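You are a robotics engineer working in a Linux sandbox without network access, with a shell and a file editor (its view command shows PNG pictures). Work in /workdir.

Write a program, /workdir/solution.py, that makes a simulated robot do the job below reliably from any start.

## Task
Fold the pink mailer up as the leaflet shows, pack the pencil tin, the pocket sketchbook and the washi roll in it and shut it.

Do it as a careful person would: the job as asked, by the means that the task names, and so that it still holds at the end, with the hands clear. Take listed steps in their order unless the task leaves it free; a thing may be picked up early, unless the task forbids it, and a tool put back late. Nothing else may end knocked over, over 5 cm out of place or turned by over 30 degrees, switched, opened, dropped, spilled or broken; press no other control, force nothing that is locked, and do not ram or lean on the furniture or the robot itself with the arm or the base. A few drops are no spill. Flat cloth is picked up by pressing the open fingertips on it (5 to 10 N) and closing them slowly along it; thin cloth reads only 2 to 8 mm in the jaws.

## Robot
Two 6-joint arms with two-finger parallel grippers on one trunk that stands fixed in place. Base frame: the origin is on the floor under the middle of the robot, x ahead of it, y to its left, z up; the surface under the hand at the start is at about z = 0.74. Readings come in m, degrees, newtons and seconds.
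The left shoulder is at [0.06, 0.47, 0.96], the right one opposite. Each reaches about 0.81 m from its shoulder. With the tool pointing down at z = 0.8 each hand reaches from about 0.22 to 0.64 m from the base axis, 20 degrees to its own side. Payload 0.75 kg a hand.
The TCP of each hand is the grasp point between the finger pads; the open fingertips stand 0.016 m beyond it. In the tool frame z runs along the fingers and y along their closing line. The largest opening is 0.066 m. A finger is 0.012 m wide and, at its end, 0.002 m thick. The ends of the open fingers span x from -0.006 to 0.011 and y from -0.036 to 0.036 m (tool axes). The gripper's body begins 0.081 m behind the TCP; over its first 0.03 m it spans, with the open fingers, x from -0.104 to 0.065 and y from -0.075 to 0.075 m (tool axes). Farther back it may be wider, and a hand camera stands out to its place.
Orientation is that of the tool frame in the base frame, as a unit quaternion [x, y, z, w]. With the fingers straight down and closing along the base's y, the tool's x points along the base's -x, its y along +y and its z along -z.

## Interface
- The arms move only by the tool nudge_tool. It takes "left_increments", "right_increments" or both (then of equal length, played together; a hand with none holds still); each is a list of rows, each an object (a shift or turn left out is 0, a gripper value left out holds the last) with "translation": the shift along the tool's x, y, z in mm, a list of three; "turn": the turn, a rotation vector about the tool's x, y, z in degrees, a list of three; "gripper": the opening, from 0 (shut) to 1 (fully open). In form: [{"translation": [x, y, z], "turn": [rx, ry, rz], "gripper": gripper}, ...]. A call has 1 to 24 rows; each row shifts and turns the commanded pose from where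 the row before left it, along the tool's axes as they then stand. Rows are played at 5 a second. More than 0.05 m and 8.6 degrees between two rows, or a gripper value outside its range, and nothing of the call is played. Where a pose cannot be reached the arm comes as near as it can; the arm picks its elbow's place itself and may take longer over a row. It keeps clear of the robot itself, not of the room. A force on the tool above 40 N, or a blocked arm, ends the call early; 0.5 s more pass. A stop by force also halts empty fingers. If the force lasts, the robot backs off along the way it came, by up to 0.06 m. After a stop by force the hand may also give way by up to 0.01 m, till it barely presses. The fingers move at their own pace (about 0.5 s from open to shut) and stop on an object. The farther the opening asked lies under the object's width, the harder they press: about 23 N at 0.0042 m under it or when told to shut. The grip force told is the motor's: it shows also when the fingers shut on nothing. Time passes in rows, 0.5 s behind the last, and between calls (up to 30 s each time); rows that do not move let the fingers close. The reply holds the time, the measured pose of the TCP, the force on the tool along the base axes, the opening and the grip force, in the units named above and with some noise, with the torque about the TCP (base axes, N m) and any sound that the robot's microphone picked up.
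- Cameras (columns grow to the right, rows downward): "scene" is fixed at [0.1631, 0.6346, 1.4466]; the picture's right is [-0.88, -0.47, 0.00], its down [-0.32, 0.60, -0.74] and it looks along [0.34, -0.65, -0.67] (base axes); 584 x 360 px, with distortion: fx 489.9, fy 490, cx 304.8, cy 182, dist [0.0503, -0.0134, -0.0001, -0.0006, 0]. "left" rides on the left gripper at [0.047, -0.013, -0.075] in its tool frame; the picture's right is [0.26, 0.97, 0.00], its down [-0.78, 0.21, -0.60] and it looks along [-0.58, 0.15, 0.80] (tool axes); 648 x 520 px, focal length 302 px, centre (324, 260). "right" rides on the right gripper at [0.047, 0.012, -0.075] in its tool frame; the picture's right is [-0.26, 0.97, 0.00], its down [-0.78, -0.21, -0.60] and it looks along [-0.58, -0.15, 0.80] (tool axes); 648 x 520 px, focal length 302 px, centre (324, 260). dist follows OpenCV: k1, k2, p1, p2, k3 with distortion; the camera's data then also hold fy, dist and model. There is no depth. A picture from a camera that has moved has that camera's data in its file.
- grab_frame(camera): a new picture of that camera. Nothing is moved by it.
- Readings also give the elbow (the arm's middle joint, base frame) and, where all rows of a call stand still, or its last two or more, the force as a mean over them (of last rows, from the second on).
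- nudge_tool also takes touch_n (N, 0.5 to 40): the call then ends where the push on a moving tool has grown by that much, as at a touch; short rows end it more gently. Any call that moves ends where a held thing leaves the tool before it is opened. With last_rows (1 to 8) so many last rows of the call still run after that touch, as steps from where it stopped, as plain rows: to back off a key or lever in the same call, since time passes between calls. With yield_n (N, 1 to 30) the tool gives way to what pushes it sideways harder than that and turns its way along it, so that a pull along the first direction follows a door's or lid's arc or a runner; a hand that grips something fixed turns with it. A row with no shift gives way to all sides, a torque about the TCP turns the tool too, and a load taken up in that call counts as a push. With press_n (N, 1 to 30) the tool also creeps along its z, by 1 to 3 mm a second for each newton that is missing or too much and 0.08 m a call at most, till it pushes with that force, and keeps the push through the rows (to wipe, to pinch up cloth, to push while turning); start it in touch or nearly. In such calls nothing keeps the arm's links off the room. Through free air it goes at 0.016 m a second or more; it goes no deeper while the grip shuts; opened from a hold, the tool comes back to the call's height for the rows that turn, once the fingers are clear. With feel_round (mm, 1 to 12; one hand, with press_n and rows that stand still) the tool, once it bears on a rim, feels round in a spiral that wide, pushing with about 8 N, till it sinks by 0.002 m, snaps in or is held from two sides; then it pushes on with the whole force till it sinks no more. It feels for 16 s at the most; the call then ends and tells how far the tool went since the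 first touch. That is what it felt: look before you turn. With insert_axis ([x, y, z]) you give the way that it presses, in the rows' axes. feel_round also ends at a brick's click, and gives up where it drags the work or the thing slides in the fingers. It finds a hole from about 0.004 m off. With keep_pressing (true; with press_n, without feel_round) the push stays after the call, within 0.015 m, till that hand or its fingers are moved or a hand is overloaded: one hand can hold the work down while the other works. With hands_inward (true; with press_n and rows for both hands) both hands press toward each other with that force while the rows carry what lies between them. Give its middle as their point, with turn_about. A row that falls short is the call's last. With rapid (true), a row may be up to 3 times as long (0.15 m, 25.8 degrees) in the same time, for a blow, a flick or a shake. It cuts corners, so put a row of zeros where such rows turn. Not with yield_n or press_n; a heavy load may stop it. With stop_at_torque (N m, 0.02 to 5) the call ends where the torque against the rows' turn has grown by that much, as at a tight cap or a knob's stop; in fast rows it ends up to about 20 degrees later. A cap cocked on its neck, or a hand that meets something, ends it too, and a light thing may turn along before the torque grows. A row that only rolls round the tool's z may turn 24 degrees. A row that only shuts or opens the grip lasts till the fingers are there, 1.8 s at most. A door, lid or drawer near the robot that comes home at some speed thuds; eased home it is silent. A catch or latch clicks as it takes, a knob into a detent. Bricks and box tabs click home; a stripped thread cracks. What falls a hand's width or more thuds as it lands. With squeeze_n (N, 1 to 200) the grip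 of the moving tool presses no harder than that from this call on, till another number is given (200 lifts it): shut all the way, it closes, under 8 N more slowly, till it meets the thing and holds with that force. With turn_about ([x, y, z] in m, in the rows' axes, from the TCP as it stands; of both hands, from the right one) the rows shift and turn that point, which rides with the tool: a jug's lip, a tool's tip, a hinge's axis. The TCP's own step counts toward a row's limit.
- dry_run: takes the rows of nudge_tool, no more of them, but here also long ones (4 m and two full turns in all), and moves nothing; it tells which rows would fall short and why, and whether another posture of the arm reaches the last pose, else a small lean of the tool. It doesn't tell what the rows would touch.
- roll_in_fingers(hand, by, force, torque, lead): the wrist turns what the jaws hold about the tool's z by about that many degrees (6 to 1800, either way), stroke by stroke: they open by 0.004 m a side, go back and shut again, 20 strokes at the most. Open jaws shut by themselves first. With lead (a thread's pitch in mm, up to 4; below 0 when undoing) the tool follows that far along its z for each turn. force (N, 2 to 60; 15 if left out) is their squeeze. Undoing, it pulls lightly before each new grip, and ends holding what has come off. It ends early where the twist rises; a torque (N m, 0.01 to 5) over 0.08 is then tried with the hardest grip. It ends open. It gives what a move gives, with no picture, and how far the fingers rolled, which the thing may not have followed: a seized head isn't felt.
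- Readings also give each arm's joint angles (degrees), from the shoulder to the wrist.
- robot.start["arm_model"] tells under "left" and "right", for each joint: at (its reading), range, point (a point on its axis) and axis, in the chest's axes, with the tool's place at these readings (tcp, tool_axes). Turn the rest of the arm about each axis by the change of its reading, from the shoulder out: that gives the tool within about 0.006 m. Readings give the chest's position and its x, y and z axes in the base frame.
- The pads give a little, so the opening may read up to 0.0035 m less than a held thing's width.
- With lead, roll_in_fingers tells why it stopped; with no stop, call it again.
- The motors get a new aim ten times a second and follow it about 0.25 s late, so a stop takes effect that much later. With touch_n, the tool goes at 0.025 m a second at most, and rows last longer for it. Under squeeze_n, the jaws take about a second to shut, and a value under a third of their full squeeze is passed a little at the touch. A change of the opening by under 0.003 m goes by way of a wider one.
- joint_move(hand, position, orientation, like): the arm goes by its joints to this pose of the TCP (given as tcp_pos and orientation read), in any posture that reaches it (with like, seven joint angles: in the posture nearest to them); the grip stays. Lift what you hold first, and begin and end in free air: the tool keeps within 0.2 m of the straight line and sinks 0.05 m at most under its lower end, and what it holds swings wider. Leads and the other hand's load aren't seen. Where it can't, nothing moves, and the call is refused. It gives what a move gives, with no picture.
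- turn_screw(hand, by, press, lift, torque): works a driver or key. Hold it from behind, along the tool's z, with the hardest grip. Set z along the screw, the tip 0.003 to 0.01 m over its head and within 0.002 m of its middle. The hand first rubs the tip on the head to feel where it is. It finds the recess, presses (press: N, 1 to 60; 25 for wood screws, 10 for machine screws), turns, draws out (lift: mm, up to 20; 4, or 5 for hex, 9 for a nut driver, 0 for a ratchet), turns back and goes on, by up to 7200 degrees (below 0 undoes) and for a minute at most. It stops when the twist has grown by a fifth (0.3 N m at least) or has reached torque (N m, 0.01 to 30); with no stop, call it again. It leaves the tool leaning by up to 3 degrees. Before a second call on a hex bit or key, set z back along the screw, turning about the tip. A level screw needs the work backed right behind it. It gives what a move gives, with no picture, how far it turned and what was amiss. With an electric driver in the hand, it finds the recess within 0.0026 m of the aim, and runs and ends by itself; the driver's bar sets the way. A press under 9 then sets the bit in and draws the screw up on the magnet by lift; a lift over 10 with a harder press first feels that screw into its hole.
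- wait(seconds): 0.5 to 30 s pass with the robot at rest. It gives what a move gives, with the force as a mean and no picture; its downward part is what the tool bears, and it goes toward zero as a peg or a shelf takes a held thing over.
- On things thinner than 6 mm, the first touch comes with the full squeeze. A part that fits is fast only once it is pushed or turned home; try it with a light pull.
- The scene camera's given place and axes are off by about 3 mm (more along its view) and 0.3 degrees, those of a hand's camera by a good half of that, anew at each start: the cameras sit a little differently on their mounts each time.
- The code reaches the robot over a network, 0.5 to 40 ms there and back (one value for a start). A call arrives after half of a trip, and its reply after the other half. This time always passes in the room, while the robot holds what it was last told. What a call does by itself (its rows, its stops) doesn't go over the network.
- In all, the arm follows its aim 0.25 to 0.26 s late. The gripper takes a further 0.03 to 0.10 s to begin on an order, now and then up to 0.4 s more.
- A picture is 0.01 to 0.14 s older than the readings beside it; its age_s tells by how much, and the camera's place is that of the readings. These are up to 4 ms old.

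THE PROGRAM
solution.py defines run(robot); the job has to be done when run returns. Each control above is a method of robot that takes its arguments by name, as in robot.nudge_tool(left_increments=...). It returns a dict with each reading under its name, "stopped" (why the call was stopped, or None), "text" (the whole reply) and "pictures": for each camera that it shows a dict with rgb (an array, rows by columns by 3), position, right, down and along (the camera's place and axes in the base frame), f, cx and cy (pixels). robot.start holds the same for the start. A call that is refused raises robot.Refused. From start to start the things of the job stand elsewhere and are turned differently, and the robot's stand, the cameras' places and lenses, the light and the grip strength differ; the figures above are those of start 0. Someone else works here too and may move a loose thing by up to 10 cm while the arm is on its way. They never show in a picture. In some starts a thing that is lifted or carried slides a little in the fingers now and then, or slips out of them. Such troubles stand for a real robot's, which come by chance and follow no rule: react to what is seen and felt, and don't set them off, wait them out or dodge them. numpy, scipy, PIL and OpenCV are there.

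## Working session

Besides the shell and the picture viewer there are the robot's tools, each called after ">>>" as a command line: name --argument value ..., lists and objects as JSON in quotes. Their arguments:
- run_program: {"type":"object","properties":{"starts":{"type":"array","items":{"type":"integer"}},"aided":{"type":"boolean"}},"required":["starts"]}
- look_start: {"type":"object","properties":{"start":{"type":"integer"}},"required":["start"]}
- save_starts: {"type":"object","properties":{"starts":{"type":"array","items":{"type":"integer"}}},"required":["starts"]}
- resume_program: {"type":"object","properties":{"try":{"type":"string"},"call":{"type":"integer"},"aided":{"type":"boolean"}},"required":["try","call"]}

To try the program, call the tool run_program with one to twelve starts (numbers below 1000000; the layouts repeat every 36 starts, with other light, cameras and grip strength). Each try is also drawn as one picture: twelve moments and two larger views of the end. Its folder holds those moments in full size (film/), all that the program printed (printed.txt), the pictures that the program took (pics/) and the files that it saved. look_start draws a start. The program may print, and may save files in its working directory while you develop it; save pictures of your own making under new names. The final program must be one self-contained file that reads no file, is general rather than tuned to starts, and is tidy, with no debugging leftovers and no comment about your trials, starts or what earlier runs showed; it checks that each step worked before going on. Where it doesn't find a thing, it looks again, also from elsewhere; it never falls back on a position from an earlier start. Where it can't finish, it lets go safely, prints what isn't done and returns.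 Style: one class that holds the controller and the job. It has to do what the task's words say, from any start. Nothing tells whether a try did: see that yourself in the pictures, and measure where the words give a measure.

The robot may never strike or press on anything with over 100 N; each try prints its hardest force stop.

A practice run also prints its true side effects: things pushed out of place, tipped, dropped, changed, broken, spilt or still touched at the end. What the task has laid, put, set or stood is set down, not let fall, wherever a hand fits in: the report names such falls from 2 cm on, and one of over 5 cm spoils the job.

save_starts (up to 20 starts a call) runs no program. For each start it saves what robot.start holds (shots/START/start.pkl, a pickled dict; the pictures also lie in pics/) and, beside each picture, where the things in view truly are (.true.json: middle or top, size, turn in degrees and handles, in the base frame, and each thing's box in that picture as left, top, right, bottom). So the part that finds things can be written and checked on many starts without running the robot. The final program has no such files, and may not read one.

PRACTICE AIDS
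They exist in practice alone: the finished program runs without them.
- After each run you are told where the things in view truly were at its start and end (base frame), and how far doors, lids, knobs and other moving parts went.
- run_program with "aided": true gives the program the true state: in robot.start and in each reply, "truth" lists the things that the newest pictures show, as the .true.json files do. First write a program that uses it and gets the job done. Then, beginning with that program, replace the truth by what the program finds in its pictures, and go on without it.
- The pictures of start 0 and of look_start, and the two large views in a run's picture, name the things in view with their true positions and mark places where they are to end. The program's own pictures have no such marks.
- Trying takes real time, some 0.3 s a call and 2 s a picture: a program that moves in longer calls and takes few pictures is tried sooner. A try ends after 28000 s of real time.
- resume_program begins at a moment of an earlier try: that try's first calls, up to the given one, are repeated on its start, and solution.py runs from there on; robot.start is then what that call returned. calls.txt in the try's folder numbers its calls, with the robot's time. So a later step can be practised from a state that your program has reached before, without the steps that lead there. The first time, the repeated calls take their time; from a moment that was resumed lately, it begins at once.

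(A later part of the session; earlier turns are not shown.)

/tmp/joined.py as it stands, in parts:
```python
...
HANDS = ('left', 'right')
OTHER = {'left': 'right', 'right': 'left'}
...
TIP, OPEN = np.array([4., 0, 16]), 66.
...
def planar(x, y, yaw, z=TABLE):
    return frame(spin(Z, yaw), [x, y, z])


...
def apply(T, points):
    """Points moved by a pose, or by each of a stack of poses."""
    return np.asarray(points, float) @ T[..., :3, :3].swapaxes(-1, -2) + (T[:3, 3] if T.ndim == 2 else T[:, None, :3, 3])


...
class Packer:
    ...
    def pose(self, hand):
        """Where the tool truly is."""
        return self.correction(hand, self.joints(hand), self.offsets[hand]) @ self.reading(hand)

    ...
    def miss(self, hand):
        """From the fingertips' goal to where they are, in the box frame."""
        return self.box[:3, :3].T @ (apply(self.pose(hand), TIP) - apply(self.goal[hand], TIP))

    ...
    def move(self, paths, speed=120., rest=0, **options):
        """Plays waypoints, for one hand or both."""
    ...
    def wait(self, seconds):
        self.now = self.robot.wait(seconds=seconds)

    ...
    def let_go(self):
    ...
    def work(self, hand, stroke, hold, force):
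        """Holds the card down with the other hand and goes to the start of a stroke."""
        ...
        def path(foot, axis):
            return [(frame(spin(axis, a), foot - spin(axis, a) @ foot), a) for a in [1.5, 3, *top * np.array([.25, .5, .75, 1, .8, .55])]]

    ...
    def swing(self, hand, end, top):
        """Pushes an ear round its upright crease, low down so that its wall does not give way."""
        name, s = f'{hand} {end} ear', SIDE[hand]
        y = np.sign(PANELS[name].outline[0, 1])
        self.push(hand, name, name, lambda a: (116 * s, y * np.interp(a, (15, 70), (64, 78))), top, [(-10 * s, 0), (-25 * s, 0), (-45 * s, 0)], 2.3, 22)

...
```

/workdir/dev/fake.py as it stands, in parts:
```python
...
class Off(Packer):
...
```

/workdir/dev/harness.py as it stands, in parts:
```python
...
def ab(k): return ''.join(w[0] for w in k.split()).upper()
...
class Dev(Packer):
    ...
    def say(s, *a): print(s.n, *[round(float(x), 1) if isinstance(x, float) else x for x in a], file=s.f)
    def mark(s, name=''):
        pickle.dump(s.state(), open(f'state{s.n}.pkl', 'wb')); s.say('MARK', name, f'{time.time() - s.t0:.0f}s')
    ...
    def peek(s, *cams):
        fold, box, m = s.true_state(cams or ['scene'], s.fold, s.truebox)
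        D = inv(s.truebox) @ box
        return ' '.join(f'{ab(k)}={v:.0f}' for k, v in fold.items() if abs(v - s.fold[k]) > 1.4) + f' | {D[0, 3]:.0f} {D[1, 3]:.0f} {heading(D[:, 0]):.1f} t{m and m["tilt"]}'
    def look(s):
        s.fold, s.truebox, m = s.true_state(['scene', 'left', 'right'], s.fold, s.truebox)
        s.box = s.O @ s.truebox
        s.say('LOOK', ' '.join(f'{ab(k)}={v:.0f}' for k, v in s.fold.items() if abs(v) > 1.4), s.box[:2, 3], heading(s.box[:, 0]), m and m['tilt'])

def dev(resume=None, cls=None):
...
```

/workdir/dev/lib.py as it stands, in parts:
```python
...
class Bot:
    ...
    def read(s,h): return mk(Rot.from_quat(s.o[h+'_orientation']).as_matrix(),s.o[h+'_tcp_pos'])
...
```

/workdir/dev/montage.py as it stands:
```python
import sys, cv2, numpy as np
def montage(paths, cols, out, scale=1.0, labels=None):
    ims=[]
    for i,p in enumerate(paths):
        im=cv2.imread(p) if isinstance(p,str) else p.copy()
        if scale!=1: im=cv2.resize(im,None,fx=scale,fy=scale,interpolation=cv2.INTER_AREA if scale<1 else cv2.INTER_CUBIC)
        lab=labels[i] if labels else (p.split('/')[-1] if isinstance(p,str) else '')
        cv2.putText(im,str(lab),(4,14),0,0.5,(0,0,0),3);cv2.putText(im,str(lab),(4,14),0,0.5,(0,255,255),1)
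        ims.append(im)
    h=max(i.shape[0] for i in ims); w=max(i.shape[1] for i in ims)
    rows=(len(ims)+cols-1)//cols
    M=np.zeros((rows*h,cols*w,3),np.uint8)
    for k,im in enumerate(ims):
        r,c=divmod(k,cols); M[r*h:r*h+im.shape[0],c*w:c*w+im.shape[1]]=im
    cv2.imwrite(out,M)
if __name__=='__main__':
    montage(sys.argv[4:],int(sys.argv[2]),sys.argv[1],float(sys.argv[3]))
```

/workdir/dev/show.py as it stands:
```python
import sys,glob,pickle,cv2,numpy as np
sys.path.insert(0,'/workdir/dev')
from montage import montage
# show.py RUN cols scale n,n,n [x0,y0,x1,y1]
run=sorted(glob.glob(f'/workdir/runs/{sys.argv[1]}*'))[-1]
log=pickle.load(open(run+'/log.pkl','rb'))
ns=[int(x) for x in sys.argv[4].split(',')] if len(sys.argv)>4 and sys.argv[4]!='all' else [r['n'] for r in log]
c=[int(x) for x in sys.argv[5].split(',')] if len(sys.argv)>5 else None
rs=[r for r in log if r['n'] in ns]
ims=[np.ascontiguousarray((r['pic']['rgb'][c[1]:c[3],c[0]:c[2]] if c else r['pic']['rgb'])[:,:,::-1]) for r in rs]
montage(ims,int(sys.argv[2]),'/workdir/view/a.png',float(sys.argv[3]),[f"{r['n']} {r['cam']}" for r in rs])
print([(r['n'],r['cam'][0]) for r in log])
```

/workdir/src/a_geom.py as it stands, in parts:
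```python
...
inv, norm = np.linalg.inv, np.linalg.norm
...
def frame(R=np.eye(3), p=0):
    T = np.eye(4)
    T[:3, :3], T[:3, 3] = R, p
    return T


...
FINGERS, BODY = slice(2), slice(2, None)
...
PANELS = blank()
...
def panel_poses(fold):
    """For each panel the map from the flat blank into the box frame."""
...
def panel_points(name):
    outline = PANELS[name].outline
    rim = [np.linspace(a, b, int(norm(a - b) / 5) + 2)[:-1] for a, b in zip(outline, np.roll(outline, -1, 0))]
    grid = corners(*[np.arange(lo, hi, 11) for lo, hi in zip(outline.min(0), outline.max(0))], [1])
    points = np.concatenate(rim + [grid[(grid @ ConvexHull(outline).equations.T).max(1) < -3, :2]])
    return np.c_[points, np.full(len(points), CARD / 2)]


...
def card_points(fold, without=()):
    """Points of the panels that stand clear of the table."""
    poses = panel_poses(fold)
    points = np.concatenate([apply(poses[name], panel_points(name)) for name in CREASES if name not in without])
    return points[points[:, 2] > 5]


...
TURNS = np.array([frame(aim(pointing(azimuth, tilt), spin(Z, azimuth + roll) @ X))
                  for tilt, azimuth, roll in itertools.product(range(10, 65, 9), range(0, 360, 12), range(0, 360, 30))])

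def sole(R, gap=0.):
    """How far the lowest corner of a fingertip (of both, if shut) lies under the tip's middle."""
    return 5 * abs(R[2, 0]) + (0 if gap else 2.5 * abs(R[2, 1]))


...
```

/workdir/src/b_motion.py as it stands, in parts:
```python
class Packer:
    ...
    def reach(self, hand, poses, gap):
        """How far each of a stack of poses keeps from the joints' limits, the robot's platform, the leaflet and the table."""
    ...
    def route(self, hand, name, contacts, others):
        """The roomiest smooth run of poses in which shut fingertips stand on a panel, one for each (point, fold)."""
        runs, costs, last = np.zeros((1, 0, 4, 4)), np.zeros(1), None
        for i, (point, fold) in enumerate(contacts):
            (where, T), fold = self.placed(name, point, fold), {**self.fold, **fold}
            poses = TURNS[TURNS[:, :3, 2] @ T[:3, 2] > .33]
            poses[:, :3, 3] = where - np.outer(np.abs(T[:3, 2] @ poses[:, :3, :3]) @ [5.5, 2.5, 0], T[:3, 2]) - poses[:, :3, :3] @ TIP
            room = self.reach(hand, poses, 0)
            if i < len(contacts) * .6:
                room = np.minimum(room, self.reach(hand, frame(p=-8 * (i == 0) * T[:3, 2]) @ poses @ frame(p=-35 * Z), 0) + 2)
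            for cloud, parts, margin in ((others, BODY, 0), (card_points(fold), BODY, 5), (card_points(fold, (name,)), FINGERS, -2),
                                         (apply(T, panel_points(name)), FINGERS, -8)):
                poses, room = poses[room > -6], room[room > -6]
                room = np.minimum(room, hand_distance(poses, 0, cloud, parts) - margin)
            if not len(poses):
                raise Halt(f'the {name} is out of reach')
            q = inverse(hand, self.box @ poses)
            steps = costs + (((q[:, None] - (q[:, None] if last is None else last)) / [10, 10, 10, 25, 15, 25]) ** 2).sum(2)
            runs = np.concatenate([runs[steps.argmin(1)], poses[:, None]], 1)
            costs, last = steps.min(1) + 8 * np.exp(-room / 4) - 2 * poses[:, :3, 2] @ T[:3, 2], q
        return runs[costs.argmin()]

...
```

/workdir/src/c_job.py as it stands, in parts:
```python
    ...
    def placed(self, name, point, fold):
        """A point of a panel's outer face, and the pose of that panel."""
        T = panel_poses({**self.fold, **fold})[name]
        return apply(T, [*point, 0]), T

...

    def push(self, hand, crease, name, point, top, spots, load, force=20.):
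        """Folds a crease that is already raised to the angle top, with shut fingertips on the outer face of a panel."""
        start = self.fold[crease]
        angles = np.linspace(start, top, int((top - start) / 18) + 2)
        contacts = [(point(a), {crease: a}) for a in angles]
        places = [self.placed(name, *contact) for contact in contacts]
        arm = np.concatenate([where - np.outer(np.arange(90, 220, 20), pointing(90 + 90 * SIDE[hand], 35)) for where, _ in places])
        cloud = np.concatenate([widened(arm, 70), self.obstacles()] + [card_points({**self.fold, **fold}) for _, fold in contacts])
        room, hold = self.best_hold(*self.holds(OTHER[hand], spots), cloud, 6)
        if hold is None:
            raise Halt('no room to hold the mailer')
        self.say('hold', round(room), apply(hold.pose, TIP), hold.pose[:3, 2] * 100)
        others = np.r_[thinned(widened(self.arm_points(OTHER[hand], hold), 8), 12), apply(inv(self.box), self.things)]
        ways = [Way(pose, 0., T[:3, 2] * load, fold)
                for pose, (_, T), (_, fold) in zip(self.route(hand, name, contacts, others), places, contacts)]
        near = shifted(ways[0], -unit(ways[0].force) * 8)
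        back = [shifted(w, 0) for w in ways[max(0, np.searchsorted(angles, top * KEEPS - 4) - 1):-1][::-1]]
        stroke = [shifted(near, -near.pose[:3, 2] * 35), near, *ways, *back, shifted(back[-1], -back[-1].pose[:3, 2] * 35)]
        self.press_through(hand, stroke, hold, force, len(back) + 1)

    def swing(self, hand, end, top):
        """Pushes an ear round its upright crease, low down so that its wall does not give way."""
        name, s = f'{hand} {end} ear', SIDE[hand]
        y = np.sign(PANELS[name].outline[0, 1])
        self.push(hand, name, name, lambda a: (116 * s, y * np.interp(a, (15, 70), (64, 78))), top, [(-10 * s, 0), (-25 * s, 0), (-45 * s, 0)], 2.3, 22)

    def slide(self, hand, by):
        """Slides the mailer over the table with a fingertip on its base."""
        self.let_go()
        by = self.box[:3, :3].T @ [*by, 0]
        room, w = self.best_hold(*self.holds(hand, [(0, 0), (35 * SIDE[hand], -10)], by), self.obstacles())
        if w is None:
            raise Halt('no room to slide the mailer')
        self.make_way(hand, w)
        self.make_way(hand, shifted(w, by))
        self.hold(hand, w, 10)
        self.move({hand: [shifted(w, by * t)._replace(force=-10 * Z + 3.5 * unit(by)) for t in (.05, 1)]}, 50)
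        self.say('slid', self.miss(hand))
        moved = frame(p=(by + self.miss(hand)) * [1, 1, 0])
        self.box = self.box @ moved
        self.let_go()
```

>>> resume_program --try "045_start29" --call 186 --aided true

```text
start 29: the program ran to its end; ended at 421 s after 49 calls; force stops 0; side effects: none; picture: runs/046_start29/film.png
truly, at the start (base frame, m): pink mailer middle [0.366, -0.065, 0.741], turned -102.0 degrees; pencil tin middle [0.52, 0.273, 0.754], turned -90.0 degrees; pink mailer inside top [0.37, -0.066, 0.743], turned -102.0 degrees; pocket sketchbook middle [0.367, 0.285, 0.754], turned -11.0 degrees; washi roll middle [0.445, 0.279, 0.754], turned -95.0 degrees; pink mailer front wall middle [0.286, -0.048, 0.741], turned to 0.0 degrees (shut 90.0, open 0.0); pink mailer back wall middle [0.448, -0.083, 0.741], turned to -0.0 degrees (shut 90.0, open 0.0); pink mailer right outer wall middle [0.342, -0.178, 0.741], turned to -0.0 degrees (shut 90.0, open 0.0); pink mailer right front ear middle [0.265, -0.148, 0.741], turned to -0.0 degrees (shut 90.0, open 0.0); order board middle [0.445, 0.279, 0.745], turned -95.0 degrees; pink mailer left front ear middle [0.308, 0.052, 0.741], turned to -0.0 degrees (shut 90.0, open 0.0); pink mailer left outer wall middle [0.39, 0.047, 0.741], turned to -0.0 degrees (shut 90.0, open 0.0); pink mailer right back ear middle [0.425, -0.182, 0.741], turned to 0.0 degrees (shut 90.0, open 0.0); pink mailer right wall top middle [0.335, -0.212, 0.741], turned to -0.0 degrees (shut 90.0, open 0.0); pink mailer left back ear middle [0.468, 0.018, 0.741], turned to 0.0 degrees (shut 90.0, open 0.0); pink mailer left wall top middle [0.398, 0.081, 0.741], turned to -0.0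 degrees (shut 90.0, open 0.0)
truly, at the end (base frame, m): pink mailer middle [0.402, -0.051, 0.741], turned -83.0 degrees; pencil tin middle [0.52, 0.273, 0.754], turned -90.0 degrees; pink mailer inside top [0.406, -0.05, 0.743], turned -83.0 degrees; pocket sketchbook middle [0.367, 0.285, 0.754], turned -11.0 degrees; washi roll middle [0.445, 0.279, 0.754], turned -95.0 degrees; pink mailer left front ear middle [0.353, 0.03, 0.776], turned to 74.9 degrees (shut 90.0, open 0.0); pink mailer front wall middle [0.343, -0.058, 0.772], turned to 75.1 degrees (shut 90.0, open 0.0); pink mailer left outer wall middle [0.387, 0.064, 0.742], turned to 0.5 degrees (shut 90.0, open 0.0); pink mailer left wall top middle [0.382, 0.098, 0.742], turned to 0.7 degrees (shut 90.0, open 0.0); pink mailer lid middle [0.474, -0.041, 0.852], turned to 5.9 degrees (shut 90.0, open 0.0); pink mailer back wall middle [0.46, -0.043, 0.772], turned to 76.8 degrees (shut 90.0, open 0.0); pink mailer left inner wall middle [0.378, 0.131, 0.749], turned to 11.2 degrees (shut 90.0, open 0.0); pink mailer right front ear middle [0.36, -0.159, 0.771], turned to 9.1 degrees (shut 90.0, open 0.0); pink mailer right lid wing middle [0.479, -0.135, 0.853], turned to 18.1 degrees (shut 90.0, open 0.0); pink mailer right back ear middle [0.473, -0.145, 0.771], turned to -0.9 degrees (shut 90.0, open 0.0); pink mailer right outer wall middle [0.417, -0.165, 0.742], turned to 0.0 degrees (shut 90.0, open 0.0)
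truly, parts that move: pink mailer front wall turns from 90 (shut) to 0 (open) degrees: 0 at the start, 0 to 143.7 on the way, 75.1 at the end; pink mailer back wall turns from 90 (shut) to 0 (open) degrees: -0 at the start, -0 to 81.9 on the way, 76.8 at the end; pink mailer right outer wall turns from 90 (shut) to 0 (open) degrees: -0 at the start, -2.2 to 0.1 on the way, 0 at the end; pink mailer right front ear turns from 90 (shut) to 0 (open) degrees: -0 at the start, -20 to 21.3 on the way, 9.1 at the end; pink mailer left front ear turns from 90 (shut) to 0 (open) degrees: -0 at the start, -20 to 127 on the way, 74.9 at the end; pink mailer left outer wall turns from 90 (shut) to 0 (open) degrees: -0 at the start, -0.1 to 0.9 on the way, 0.5 at the end; pink mailer right back ear turns from 90 (shut) to 0 (open) degrees: 0 at the start, -1 to 0 on the way, -0.9 at the end; pink mailer right wall top turns from 90 (shut) to 0 (open) degrees: -0 at the start, -0.2 to 2.1 on the way, 1.2 at the end
```

```bash
cd /workdir; ./o | grep -v -e travel -e force
```

```text
190 slid [-4.2 -1.3 -0.8]
195 LOOK FW=75 BW=77 L=6 LFE=-7 LIW=11 RFE=-7 RLW=18 RIW=14 [393.5 -53.6] -88.8 0
195 MARK 10s
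195 hold 6 [-10. 0. 4.5] [ 39.3 10.5 -91.4]
195 tool [ 18.6 57.2 -79.9]
207 pressed [ -2.4 -11.9 -5.6] [-7.1 7.3 -1. ] FW=102 RFE=17 RWT=2 | -7 9 6.2 t0
214 LOOK FW=85 BW=77 L=6 LFE=-7 LIW=11 RFE=9 RLW=18 RIW=14 [402.1 -45.9] -82.3 0
214 MARK 62s
214 hold 6 [10. 0. 4.9] [-35.2 20.3 -91.4]
214 tool [ 14.5 44.6 -88.3]
229 pressed [ 1.6 -3.4 -1.5] [ 0.9 2.6 -0.3] FW=79 LFE=127 | -1 1 -0.0 t0
235 LOOK FW=75 BW=77 L=6 LFE=75 LIW=11 RFE=9 RLW=18 RIW=14 [403.1 -45.1] -82.3 0
235 MARK 100s
235 hold 6 [-10. 0. 5.3] [ 35.2 20.3 -91.4]
235 Traceback (most recent call last):
 File "/workdir/dev/harness.py", line 77, in run
 try: f(d)
 File "solution.py", line 6, in job
 s.swing(side,end,120); s.look(); s.mark()
 File "/tmp/joined.py", line 712, in swing
 self.push(hand, name, name, lambda a: (116 * s, y * np.interp(a, (15, 70), (64, 78))), top, [(-10 * s, 0), (-25 * s, 0), (-45 * s, 0)], 2.3, 22)
 File "/tmp/joined.py", line 702, in push
 for pose, (_, T), (_, fold) in zip(self.route(hand, name, contacts, others), places, contacts)]
 File "/tmp/joined.py", line 509, in route
 raise Halt(f'the {name} is out of reach')
RuntimeError: the right back ear is out of reach

235 MARK end 100s
```

```bash
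cd /workdir; cat >> dev/harness.py <<'E'

class Stepwise(Dev):
    """peeks at every waypoint of a stroke"""
    def press_through(s, hand, ways, hold, force, back):
        s.work(hand, ways, hold, force)
        for w in ways[2:-back]:
            s.move({hand: [w]}, 70)
            s.say({ab(k): round(v) for k, v in w.fold.items()}, apply(w.pose, TIP).round(), (w.pose[:3, 2] * 100).round(), 'miss', s.miss(hand), s.miss(s.holding), s.peek(hand, OTHER[hand]))
        s.wait(10)
        s.move({hand: ways[-back:]}, 80)
        s.let_go()
E
cat > solution.py <<'E'
import sys; sys.path.insert(0,'/workdir/dev')
from harness import *
def job(s):
    s.swing('right','front',120); s.look(); s.mark()
run=dev(('046_start29',195),Stepwise)(job)
E
```

```text
(no output)
```

>>> resume_program --try "046_start29" --call 195 --aided true

```text
start 29: the program ran to its end; ended at 380 s after 44 calls; force stops 0; side effects: none; picture: runs/047_start29/film.png
truly, at the start (base frame, m): pink mailer middle [0.366, -0.065, 0.741], turned -102.0 degrees; pencil tin middle [0.52, 0.273, 0.754], turned -90.0 degrees; pink mailer inside top [0.37, -0.066, 0.743], turned -102.0 degrees; pocket sketchbook middle [0.367, 0.285, 0.754], turned -11.0 degrees; washi roll middle [0.445, 0.279, 0.754], turned -95.0 degrees; pink mailer front wall middle [0.286, -0.048, 0.741], turned to 0.0 degrees (shut 90.0, open 0.0); pink mailer back wall middle [0.448, -0.083, 0.741], turned to -0.0 degrees (shut 90.0, open 0.0); pink mailer right outer wall middle [0.342, -0.178, 0.741], turned to -0.0 degrees (shut 90.0, open 0.0); pink mailer right front ear middle [0.265, -0.148, 0.741], turned to -0.0 degrees (shut 90.0, open 0.0); order board middle [0.445, 0.279, 0.745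], turned -95.0 degrees; pink mailer left front ear middle [0.308, 0.052, 0.741], turned to -0.0 degrees (shut 90.0, open 0.0); pink mailer left outer wall middle [0.39, 0.047, 0.741], turned to -0.0 degrees (shut 90.0, open 0.0); pink mailer right back ear middle [0.425, -0.182, 0.741], turned to 0.0 degrees (shut 90.0, open 0.0); pink mailer right wall top middle [0.335, -0.212, 0.741], turned to -0.0 degrees (shut 90.0, open 0.0); pink mailer left back ear middle [0.468, 0.018, 0.741], turned to 0.0 degrees (shut 90.0, open 0.0); pink mailer left wall top middle [0.398, 0.081, 0.741], turned to -0.0 degrees (shut 90.0, open 0.0)
truly, at the end (base frame, m): pink mailer middle [0.401, -0.051, 0.741], turned -83.0 degrees; pencil tin middle [0.52, 0.273, 0.754], turned -90.0 degrees; pink mailer inside top [0.405, -0.05, 0.743], turned -83.0 degrees; pocket sketchbook middle [0.367, 0.285, 0.754], turned -11.0 degrees; washi roll middle [0.445, 0.279, 0.754], turned -95.0 degrees; pink mailer right front ear middle [0.363, -0.159, 0.772], turned to 6.4 degrees (shut 90.0, open 0.0); pink mailer front wall middle [0.348, -0.057, 0.773], turned to 85.2 degrees (shut 90.0, open 0.0); pink mailer lid middle [0.473, -0.042, 0.852], turned to 5.9 degrees (shut 90.0, open 0.0); pink mailer back wall middle [0.46, -0.044, 0.772], turned to 76.9 degrees (shut 90.0, open 0.0); pink mailer left lid wing middle [0.461, 0.052, 0.852], turned to 0.1 degrees (shut 90.0, open 0.0); pink mailer left front ear middle [0.333, 0.044, 0.771], turned to -7.3 degrees (shut 90.0, open 0.0); pink mailer right outer wall middle [0.415, -0.165, 0.742], turned to 0.0 degrees (shut 90.0, open 0.0); pink mailer right wall top middle [0.419, -0.2, 0.742], turned to 1.3 degrees (shut 90.0, open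 0.0); pink mailer left outer wall middle [0.387, 0.063, 0.742], turned to 0.6 degrees (shut 90.0, open 0.0); pink mailer right inner wall middle [0.423, -0.232, 0.75], turned to 14.0 degrees (shut 90.0, open 0.0); pink mailer tuck flap middle [0.482, -0.041, 0.929], turned to 0.2 degrees (shut 90.0, open 0.0)
truly, parts that move: pink mailer front wall turns from 90 (shut) to 0 (open) degrees: 0 at the start, 0 to 103.4 on the way, 85.2 at the end; pink mailer back wall turns from 90 (shut) to 0 (open) degrees: -0 at the start, -0 to 81.8 on the way, 76.9 at the end; pink mailer right outer wall turns from 90 (shut) to 0 (open) degrees: -0 at the start, -1.7 to -0 on the way, 0 at the end; pink mailer right front ear turns from 90 (shut) to 0 (open) degrees: -0 at the start, -7.4 to 18.2 on the way, 6.4 at the end; pink mailer left front ear turns from 90 (shut) to 0 (open) degrees: -0 at the start, -7.3 to -0 on the way, -7.3 at the end; pink mailer left outer wall turns from 90 (shut) to 0 (open) degrees: -0 at the start, -0 to 0.8 on the way, 0.6 at the end; pink mailer right back ear turns from 90 (shut) to 0 (open) degrees: 0 at the start, -1 to 0 on the way, -1 at the end; pink mailer right wall top turns from 90 (shut) to 0 (open) degrees: -0 at the start, -0.2 to 1.6 on the way, 1.3 at the end
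```

```bash
cd /workdir; ./o | grep -v -e travel -e force; python dev/show.py 047 4 0.55 all | tail -1
```

```text
195 hold 6 [-10. 0. 4.5] [ 39.3 10.5 -91.4]
206 {'RFE': -7} [115. -66. 11.] [ 19. 57. -80.] miss [0.9 4.7 2.6] [-0.4 -0.5 -1.3] FW=77 RFE=1 | -0 0 0.0 t0
209 {'RFE': 9} [117. -56. 13.] [ 6. 60. -80.] miss [0.6 2.3 2.2] [-0.5 -0.5 -1.3] FW=80 RFE=10 | -0 0 0.0 t0
212 {'RFE': 25} [116. -47. 18.] [ -6. 60. -80.] miss [-0.7 0.6 2.3] [-0.5 -0.5 -1.3] FW=93 RFE=17 | -0 0 0.0 t0
215 {'RFE': 40} [112. -39. 25.] [-19. 57. -80.] miss [-4.5 -5.5 0.2] [-0.6 -0.2 -1.4] FW=98 RFE=18 | -1 0 0.3 t0
218 {'RFE': 56} [106. -32. 30.] [-19. 57. -80.] miss [-5.1 -8.2 0.3] [-1.9 1.6 -1.4] FW=98 RFE=18 | -2 2 1.9 t0
222 {'RFE': 72} [ 98. -27. 35.] [-46. 10. -88.] miss [-11.7 -14.6 0.4] [-2.2 1.8 -1.1] FW=101 RFE=17 RWT=1 | -2 3 2.2 t0
225 {'RFE': 88} [ 88. -24. 36.] [-46. 10. -88.] miss [ -5.5 -15. -2.6] [-3.1 3.4 -0.9] FW=102 RFE=17 RWT=2 | -4 4 3.0 t0
228 {'RFE': 104} [ 77. -23. 36.] [-46. 10. -88.] miss [ 4.4 -12.2 -6.4] [-4.9 5.6 -1.3] FW=103 RFE=17 ROW=-2 RWT=2 | -5 7 4.7 t0
231 {'RFE': 120} [ 66. -26. 36.] [-46. 10. -88.] miss [ 4.5 -9.2 -4.8] [-5.9 6.9 -0.9] FW=103 RFE=16 ROW=-2 RWT=2 | -7 9 5.6 t0
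239 LOOK FW=85 BW=77 L=6 LFE=-7 LIW=11 RFE=6 RLW=18 RIW=14 [402.3 -45.5] -83.0 0
239 MARK 59s
239 MARK end 59s
[(205, 'r'), (206, 'l'), (208, 'r'), (209, 'l'), (211, 'r'), (212, 'l'), (214, 'r'), (215, 'l'), (217, 'r'), (218, 'l'), (221, 'r'), (222, 'l'), (224, 'r'), (225, 'l'), (227, 'r'), (228, 'l'), (230, 'r'), (231, 'l'), (237, 's'), (238, 'l'), (239, 'r')]
```

```bash
cd /workdir; python - <<'E'
s=open('src/c_job.py').read()
s=s.replace("def push(self, hand, crease, name, point, top, spots, load, force=20.):","def push(self, hand, crease, name, contact, top, spots, load, force=20.):")
s=s.replace("contacts = [(point(a), {crease: a}) for a in angles]","contacts = [contact(a) for a in angles]")
s=s.replace("places = [self.placed(name, *contact) for contact in contacts]","places = [self.placed(name, point, fold) for point, fold in contacts]")
i,j=s.index("        name, s = f'{hand} {end} ear'"),s.index("    def slide(")
s=s[:i]+'''        name, wall, s = f'{hand} {end} ear', f'{end} wall', SIDE[hand]
        y = np.sign(PANELS[name].outline[0, 1])

        def contact(a):
            return (116 * s, y * np.interp(a, (60, 110), (63, 72))), {name: a, wall: np.interp(a - self.fold[name], (0, 30), (self.fold[wall], 90))}

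        self.push(hand, name, name, contact, top, [(-10 * s, 0), (-25 * s, 0), (-45 * s, 0)], 2.3, 22)

'''+s[j:]
open('src/c_job.py','w').write(s)
E
cd dev; cat > t21.py <<'E'
from fake import *
for box in ((393,-54),(370,-60),(370,-130)):
  s=Off(planar(*box,-89),RIW=14,LIW=11,RLW=18,FW=75,BW=77,L=7,LFE=-7,RFE=-7)
  s.quiet+=('hold',)
  for end,side in itertools.product(('front','back'),HANDS[::-1]):
        try: s.swing(side,end,120)
        except Halt as e: print(e)
        s.fold[f'{side} {end} ear']=70.
E
time python t21.py | grep -v -e travel -e holder| cut -c1-200
```

```text
    3:reach4 13:reach4 20:BFW 22:reach4 22:reach4 10:reach4 15:reach4 16:BRLW 16:BRLW 15:BRLW 8:BRLW 15:BRLW 16:BRLW 16:BRLW 15:reach4 19:reach4 [ 19.  57. -80.] [-47.   0. -88.] [ 0.2 -0.8 -0.5]
    1:reach1 13:reach1 19:reach1 21:reach1 24:reach4 16:reach4 9:reach4 4:reach4 5:reach4 11:reach4 12:reach4 11:reach4 5:reach4 4:reach4 9:reach4 11:reach4 [-19.  57. -80.] [ 23.  41. -88.] [-0.2 -0.
    6:reach1 6:reach1 8:reach1 10:reach1 12:reach1 11:BTF 4:BTF 5:BRIW 1:BRLW -2:reach1 1:BRLW 5:BRIW 4:BTF 11:BTF 14:reach1 [-48. -53. -69.] [-48. -53. -69.] [ 0.7  0.2 -0.7]
    2:reach1 0:reach1 2:reach1 9:reach1 9:BLLW 6:BLLW 5:BLLW 4:BLLW 5:BLIW 3:BLLW 5:BLIW 4:BLLW 5:BLLW 6:BLLW 23:reach4 [ 66. -48. -57.] [ 72.   0. -69.] [-0.5  0.3 -0.8]
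the right front ear is out of reach
the left front ear is out of reach
    11:reach1 11:reach1 12:reach1 14:reach1 16:reach1 11:BTF 4:BTF 5:BRIW 1:BRLW -2:reach1 1:BRLW 5:BRIW 4:BTF 11:BTF 18:reach1 [-48. -53. -69.] [-48. -53. -69.] [ 0.7  0.2 -0.7]
    6:reach1 1:reach1 3:reach1 11:BLLW 9:BLLW 6:BLLW 5:BLLW 4:BLLW 5:BLIW 3:BLLW 5:BLIW 4:BLLW 5:BLLW 6:BLLW 21:reach4 [ 66. -48. -57.] [ 72.   0. -69.] [-0.5  0.3 -0.8]
the right front ear is out of reach
the left front ear is out of reach
    13:reach4 14:reach1 14:BL 17:reach1 17:reach1 11:BTF 4:BTF 5:BRIW 1:BRLW -2:reach1 1:BRLW 5:BRIW 4:BTF 11:BTF 20:reach4 [-48. -53. -69.] [-48. -53. -69.] [ 0.7  0.2 -0.7]
    -3:reach1 -5:reach1 -3:reach1 10:reach1 8:BLIW 6:BLLW 5:BLLW 4:BLLW 5:BLIW 3:BLLW 5:BLIW 4:BLLW 5:BLLW 6:BLLW 18:reach4 [ 66. -48. -57.] [ 72.   0. -69.] [ 0.1  0.8 -0.6]
real	0m7.204s
user	0m7.062s
sys	0m0.327s
```

```bash
cd /workdir; python - <<'E'
s=open('src/a_geom.py').read()
s=s.replace("""

def sole(R""","""
SKIN = np.concatenate([np.linspace((x0, y * 2.5, 16), (x1, y * 29, -45), 30) for x0, x1 in ((-1.5, -27), (9.5, 29)) for y in (1, -1)])


def against(name, point, spread):
    \"\"\"Poses, in the flat blank's frame once turned by T, in which the shut fingers touch a panel's outer face near a point.\"\"\"
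    def poses(T):
        local = inv(frame(T[:3, :3])) @ TURNS
        local = local[local[:, 2, 2] > -.05]
        local[:, :3, 3] = [*point, 0] - local[:, :3, :3] @ TIP
        skin, sides = apply(local, SKIN), ConvexHull(PANELS[name].outline).equations
        height = np.where((skin[..., :2] @ sides[:, :2].T + sides[:, 2]).max(2) < 0, skin[..., 2], -np.inf)
        local[:, 2, 3] -= height.max(1)
        return T @ local[norm(skin[np.arange(len(skin)), height.argmax(1), :2] - point, axis=1) < spread]
    return poses


def sole(R""")
s=s.replace('''def against(name, point, spread):
    """Poses, in the flat blank's frame once turned by T, in which the shut fingers touch a panel's outer face near a point."""
    def poses(T):
        local = inv(frame(T[:3, :3])) @ TURNS
        local = local[local[:, 2, 2] > -.05]
        local[:, :3, 3] = [*point, 0] - local[:, :3, :3] @ TIP
        skin, sides = apply(local, SKIN), ConvexHull(PANELS[name].outline).equations
        height = np.where((skin[..., :2] @ sides[:, :2].T + sides[:, 2]).max(2) < 0, skin[..., 2], -np.inf)
        local[:, 2, 3] -= height.max(1)
        return T @ local[norm(skin[np.arange(len(skin)), height.argmax(1), :2] - point, axis=1) < spread]
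    return poses
''','''def against(name, T, point, spread):
    """The poses in which shut fingers touch the outer face of a panel that lies at T, or its edge, near a point of it."""
    local = frame(T[:3, :3].T) @ TURNS
    local = local[local[:, 2, 2] > -.05]
    local[:, :3, 3] = [*point, 0] - local[:, :3, :3] @ TIP
    skin, sides = apply(local, SKIN), ConvexHull(PANELS[name].outline).equations
    height = np.where((skin[..., :2] @ sides[:, :2].T + sides[:, 2]).max(2) < 0, skin[..., 2], -np.inf)
    local[:, 2, 3] -= height.max(1)
    return T @ local[norm(skin[np.arange(len(skin)), height.argmax(1), :2] - point, axis=1) < spread]
''')
open('src/a_geom.py','w').write(s)
s=open('src/b_motion.py').read()
i,j=s.index("        for i, (point, fold) in enumerate(contacts):"),s.index("            room = self.reach(hand, poses, 0)\n            if i <")
s=s[:i]+"""        for i, (point, spread, fold) in enumerate(contacts):
            fold = {**self.fold, **fold}
            T = panel_poses(fold)[name]
            poses = against(name, T, point, spread)
"""+s[j:]
s=s.replace("""(card_points(fold, (name,)), FINGERS, -2),
                                         (apply(T, panel_points(name)), FINGERS, -8)):""","""(card_points(fold, (name,)), FINGERS, -2)):""")
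s=s.replace("one for each (point, fold)","one for each (point, spread, fold)")
open('src/b_motion.py','w').write(s)
s=open('src/c_job.py').read()
s=s.replace("for point, fold in contacts]","for point, _, fold in contacts]").replace("for _, fold in contacts])","for *_, fold in contacts])").replace("(_, fold) in zip(self.route","(*_, fold) in zip(self.route")
s=s.replace("""            return (116 * s, y * np.interp(a, (60, 110), (63, 72))), {name: a, wall: np.interp(a - self.fold[name], (0, 30), (self.fold[wall], 90))}
""","""            fold = {name: a, wall: np.interp(a - self.fold[name], (0, 30), (self.fold[wall], 90))}
            return (116 * s, y * np.interp(a, (50, 90), (63, 76))), np.interp(a, (50, 90), (15, 26)), fold
""")
open('src/c_job.py','w').write(s)
E
cd dev; time python t21.py | grep -v -e travel -e holder| cut -c1-200
```

```text
    19:reach4 5:reach3 7:reach4 11:reach4 12:reach4 12:reach4 14:reach4 16:reach4 15:reach4 14:BRLW 11:BRLW 14:BRLW 15:reach4 16:reach4 14:reach4 18:reach4 [-66.  29. -69.] [-66.  29. -69.] [-0.7 -0.5
    7:reach3 5:reach3 7:reach3 11:reach4 12:reach4 12:reach4 11:reach4 10:reach4 9:reach4 9:reach4 8:reach4 9:reach4 9:reach4 10:reach4 11:reach4 12:reach4 [ 66.  29. -69.] [ 70.  15. -69.] [ 0.7 -0.5
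    13:reach1 7:BRLW 8:BRLW 15:reach1 15:BRIW 8:BRIW 7:BRLW 6:BRIW 6:BRLW 3:FRFE 6:BRLW 6:BRIW 7:BRLW 8:BRIW 25:reach1 [-58. -42. -69.] [-66. -29. -69.] [ 0.8 -0.4 -0.5]
    19:reach1 5:BLLW 9:BLLW 10:BLLW 7:BLIW 6:BLLW 8:BLLW 7:BLIW 8:FLFE 3:FLFE 8:FLFE 7:BLIW 8:BLLW 6:BLLW 23:reach4 [ 70. -15. -69.] [ 72.  -0. -69.] [-0.6 -0.7 -0.5]
    -0:reach4 8:reach4 10:reach4 11:reach4 12:reach4 12:reach4 14:reach4 18:reach4 16:reach4 14:BRLW 11:BRLW 14:BRLW 16:reach4 18:reach4 14:reach4 19:reach4 [-55.  24. -80.] [-66.  29. -69.] [-0.8 -0.
    -7:reach4 -5:reach4 -5:reach4 12:reach4 10:BLIW 11:BLIW 8:BLIW 7:BLIW 12:BLIW 13:BLIW 15:reach4 13:BLIW 12:BLIW 7:BLIW 8:BLIW 18:reach4 [ 55.  24. -80.] [ 72.  -0. -69.] [-0.8  0.6 -0.4]
    11:reach1 10:reach1 12:reach1 14:reach5 15:reach5 10:BRLW 7:BRLW 6:BRIW 6:BRLW 3:FRFE 6:BRLW 6:BRIW 7:BRLW 10:BRLW 17:reach5 [-48. -53. -69.] [-66. -29. -69.] [ 0.2  0.7 -0.7]
    22:reach1 5:BLLW 9:BLLW 10:BLLW 7:BLIW 6:BLLW 8:BLLW 7:BLIW 6:BLLW 1:BLLW 6:BLLW 7:BLIW 8:BLLW 6:BLLW 21:reach4 [ 70. -15. -69.] [ 72.  -0. -69.] [-0.6 -0.7 -0.5]
    -0:reach4 8:reach4 15:reach4 15:reach4 12:reach2 12:reach4 14:reach4 19:reach4 19:BRLW 14:BRLW 11:BRLW 14:BRLW 19:BRLW 19:reach4 14:reach4 25:reach4 [-55.  24. -80.] [-66.  29. -69.] [-0.8 -0.6  0
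    -5:reach4 -3:reach4 3:reach4 4:reach4 14:reach5 16:reach5 12:reach4 8:reach4 10:BLLW 13:reach4 8:BLLW 13:reach4 10:BLLW 8:reach4 12:reach4 13:reach4 [ 38.  28. -88.] [ 31.  35. -88.] [ 0.9 -0.4  0
    20:reach1 7:BRLW 8:BRLW 17:reach1 15:BRIW 8:BRIW 7:BRLW 6:BRIW 6:BRLW 3:FRFE 6:BRLW 6:BRIW 7:BRLW 8:BRIW 30:BRLW [-58. -42. -69.] [-66. -29. -69.] [ 0.8 -0.4 -0.5]
    16:reach1 5:BLLW 9:BLLW 10:BLLW 7:BLIW 6:BLLW 4:BLLW 8:BLIW 6:BLLW 1:BLLW 6:BLLW 8:BLIW 4:BLLW 6:BLLW 18:reach4 [ 70. -15. -69.] [ 72.  -0. -69.] [-0.6 -0.7 -0.5]
real	0m10.421s
user	0m10.285s
sys	0m0.331s
```

```bash
cd /workdir; cat > solution.py <<'E'
import sys; sys.path.insert(0,'/workdir/dev')
from harness import *
def job(s):
    for end,side in itertools.product(('front','back'),HANDS[::-1]):
        s.swing(side,end,120); s.look(); s.mark()
run=dev(('046_start29',195))(job)
E
```

```text
(no output)
```

>>> resume_program --try "046_start29" --call 195 --aided true

```text
start 29: the program ran to its end; ended at 502 s after 77 calls; force stops 0; side effects: none; picture: runs/048_start29/film.png
truly, at the start (base frame, m): pink mailer middle [0.366, -0.065, 0.741], turned -102.0 degrees; pencil tin middle [0.52, 0.273, 0.754], turned -90.0 degrees; pink mailer inside top [0.37, -0.066, 0.743], turned -102.0 degrees; pocket sketchbook middle [0.367, 0.285, 0.754], turned -11.0 degrees; washi roll middle [0.445, 0.279, 0.754], turned -95.0 degrees; pink mailer front wall middle [0.286, -0.048, 0.741], turned to 0.0 degrees (shut 90.0, open 0.0); pink mailer back wall middle [0.448, -0.083, 0.741], turned to -0.0 degrees (shut 90.0, open 0.0); pink mailer right outer wall middle [0.342, -0.178, 0.741], turned to -0.0 degrees (shut 90.0, open 0.0); pink mailer right front ear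 middle [0.265, -0.148, 0.741], turned to -0.0 degrees (shut 90.0, open 0.0); order board middle [0.445, 0.279, 0.745], turned -95.0 degrees; pink mailer left front ear middle [0.308, 0.052, 0.741], turned to -0.0 degrees (shut 90.0, open 0.0); pink mailer left outer wall middle [0.39, 0.047, 0.741], turned to -0.0 degrees (shut 90.0, open 0.0); pink mailer right back ear middle [0.425, -0.182, 0.741], turned to 0.0 degrees (shut 90.0, open 0.0); pink mailer right wall top middle [0.335, -0.212, 0.741], turned to -0.0 degrees (shut 90.0, open 0.0); pink mailer left back ear middle [0.468, 0.018, 0.741], turned to 0.0 degrees (shut 90.0, open 0.0); pink mailer left wall top middle [0.398, 0.081, 0.741], turned to -0.0 degrees (shut 90.0, open 0.0)
truly, at the end (base frame, m): pink mailer middle [0.393, -0.057, 0.741], turned -89.0 degrees; pink mailer inside top [0.397, -0.057, 0.743], turned -89.0 degrees; pocket sketchbook middle [0.367, 0.285, 0.754], turned -11.0 degrees; pink mailer left wall top middle [0.39, 0.093, 0.742], turned to 0.7 degrees (shut 90.0, open 0.0); pink mailer left back ear middle [0.432, 0.033, 0.776], turned to 65.7 degrees (shut 90.0, open 0.0); pink mailer left outer wall middle [0.391, 0.058, 0.742], turned to 0.0 degrees (shut 90.0, open 0.0); pink mailer left inner wall middle [0.39, 0.126, 0.748], turned to 11.2 degrees (shut 90.0, open 0.0); pink mailer front wall middle [0.334, -0.058, 0.772], turned to 76.2 degrees (shut 90.0, open 0.0); pink mailer left front ear middle [0.354, 0.028, 0.776], turned to 76.2 degrees (shut 90.0, open 0.0); pink mailer left lid wing middle [0.471, 0.04, 0.851], turned to 0.0 degrees (shut 90.0, open 0.0); pink mailer right front ear middle [0.357, -0.144, 0.776], turned to 73.9 degrees (shut 90.0,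 open 0.0); pink mailer back wall middle [0.454, -0.056, 0.772], turned to 73.2 degrees (shut 90.0, open 0.0); pink mailer lid middle [0.472, -0.056, 0.851], turned to 5.8 degrees (shut 90.0, open 0.0); pink mailer right back ear middle [0.443, -0.154, 0.774], turned to 35.1 degrees (shut 90.0, open 0.0); pink mailer right lid wing middle [0.467, -0.15, 0.852], turned to 18.1 degrees (shut 90.0, open 0.0); pink mailer right outer wall middle [0.395, -0.172, 0.742], turned to 0.1 degrees (shut 90.0, open 0.0)
truly, parts that move: pink mailer front wall turns from 90 (shut) to 0 (open) degrees: 0 at the start, 0 to 79.5 on the way, 76.2 at the end; pink mailer back wall turns from 90 (shut) to 0 (open) degrees: -0 at the start, -0 to 77.1 on the way, 73.2 at the end; pink mailer right outer wall turns from 90 (shut) to 0 (open) degrees: -0 at the start, -0 to 0.1 on the way, 0.1 at the end; pink mailer right front ear turns from 90 (shut) to 0 (open) degrees: -0 at the start, -8.3 to 125.4 on the way, 73.9 at the end; pink mailer left front ear turns from 90 (shut) to 0 (open) degrees: -0 at the start, -7.3 to 129.1 on the way, 76.2 at the end; pink mailer left outer wall turns from 90 (shut) to 0 (open) degrees: -0 at the start, -0 to -0 on the way, 0 at the end; pink mailer right back ear turns from 90 (shut) to 0 (open) degrees: 0 at the start, -1 to 48.3 on the way, 35.1 at the end; pink mailer right wall top turns from 90 (shut) to 0 (open) degrees: -0 at the start, -0.2 to -0 on the way, -0.2 at the end
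```

```bash
cd /workdir; ./o | grep -v -e travel -e force
```

```text
195 hold 6 [-10. 0. 4.5] [ 39.3 10.5 -91.4]
195 tool [-65.7 29.3 -69.5]
205 pressed [-3.2 -4. -2.2] [-0.9 -0.5 -1.5] FW=79 RFE=125 | -1 0 -0.1 t0
211 LOOK FW=79 BW=77 L=6 LFE=-7 LIW=11 RFE=74 RLW=18 RIW=14 [392.8 -52.6] -88.7 0
211 MARK 29s
211 hold 6 [10. 0. 4.] [-26.6 7.1 -96.1]
211 tool [ 65.7 29.3 -69.5]
226 pressed [ 7.1 -4.9 0.5] [-0.4 0.8 -0.4] FW=77 LFE=129 | -0 1 -0.2 t0
232 LOOK FW=77 BW=77 L=6 LFE=76 LIW=11 RFE=74 RLW=18 RIW=14 [393.6 -52.2] -88.9 0
232 MARK 80s
232 hold 6 [-10. 0. 5.2] [ 10.5 39.3 -91.4]
232 tool [-58.2 -42.3 -69.5]
246 pressed [ 0.9 -1.8 2.8] [ 1.8 -0.9 -0.3] BW=70 RFE=79 RBE=48 | 0 0 -0.0 t0
252 LOOK FW=76 BW=70 L=6 LFE=76 LIW=11 RFE=74 RBE=35 RLW=18 RIW=14 [393.6 -52. ] -88.9 0
252 MARK 129s
252 hold 6 [10. 0. 4.5] [ -7.1 26.6 -96.1]
252 tool [ 65.7 -29.3 -69.5]
266 pressed [-2.8 1.6 0.3] [-0.1 -0.4 -0.2] BW=72 LBE=112 | -0 0 0.2 t0
272 LOOK FW=76 BW=73 L=6 LFE=76 LBE=66 LIW=11 RFE=74 RBE=35 RLW=18 RIW=14 [394.4 -51.6] -88.7 0
272 MARK 173s
272 MARK end 173s
```

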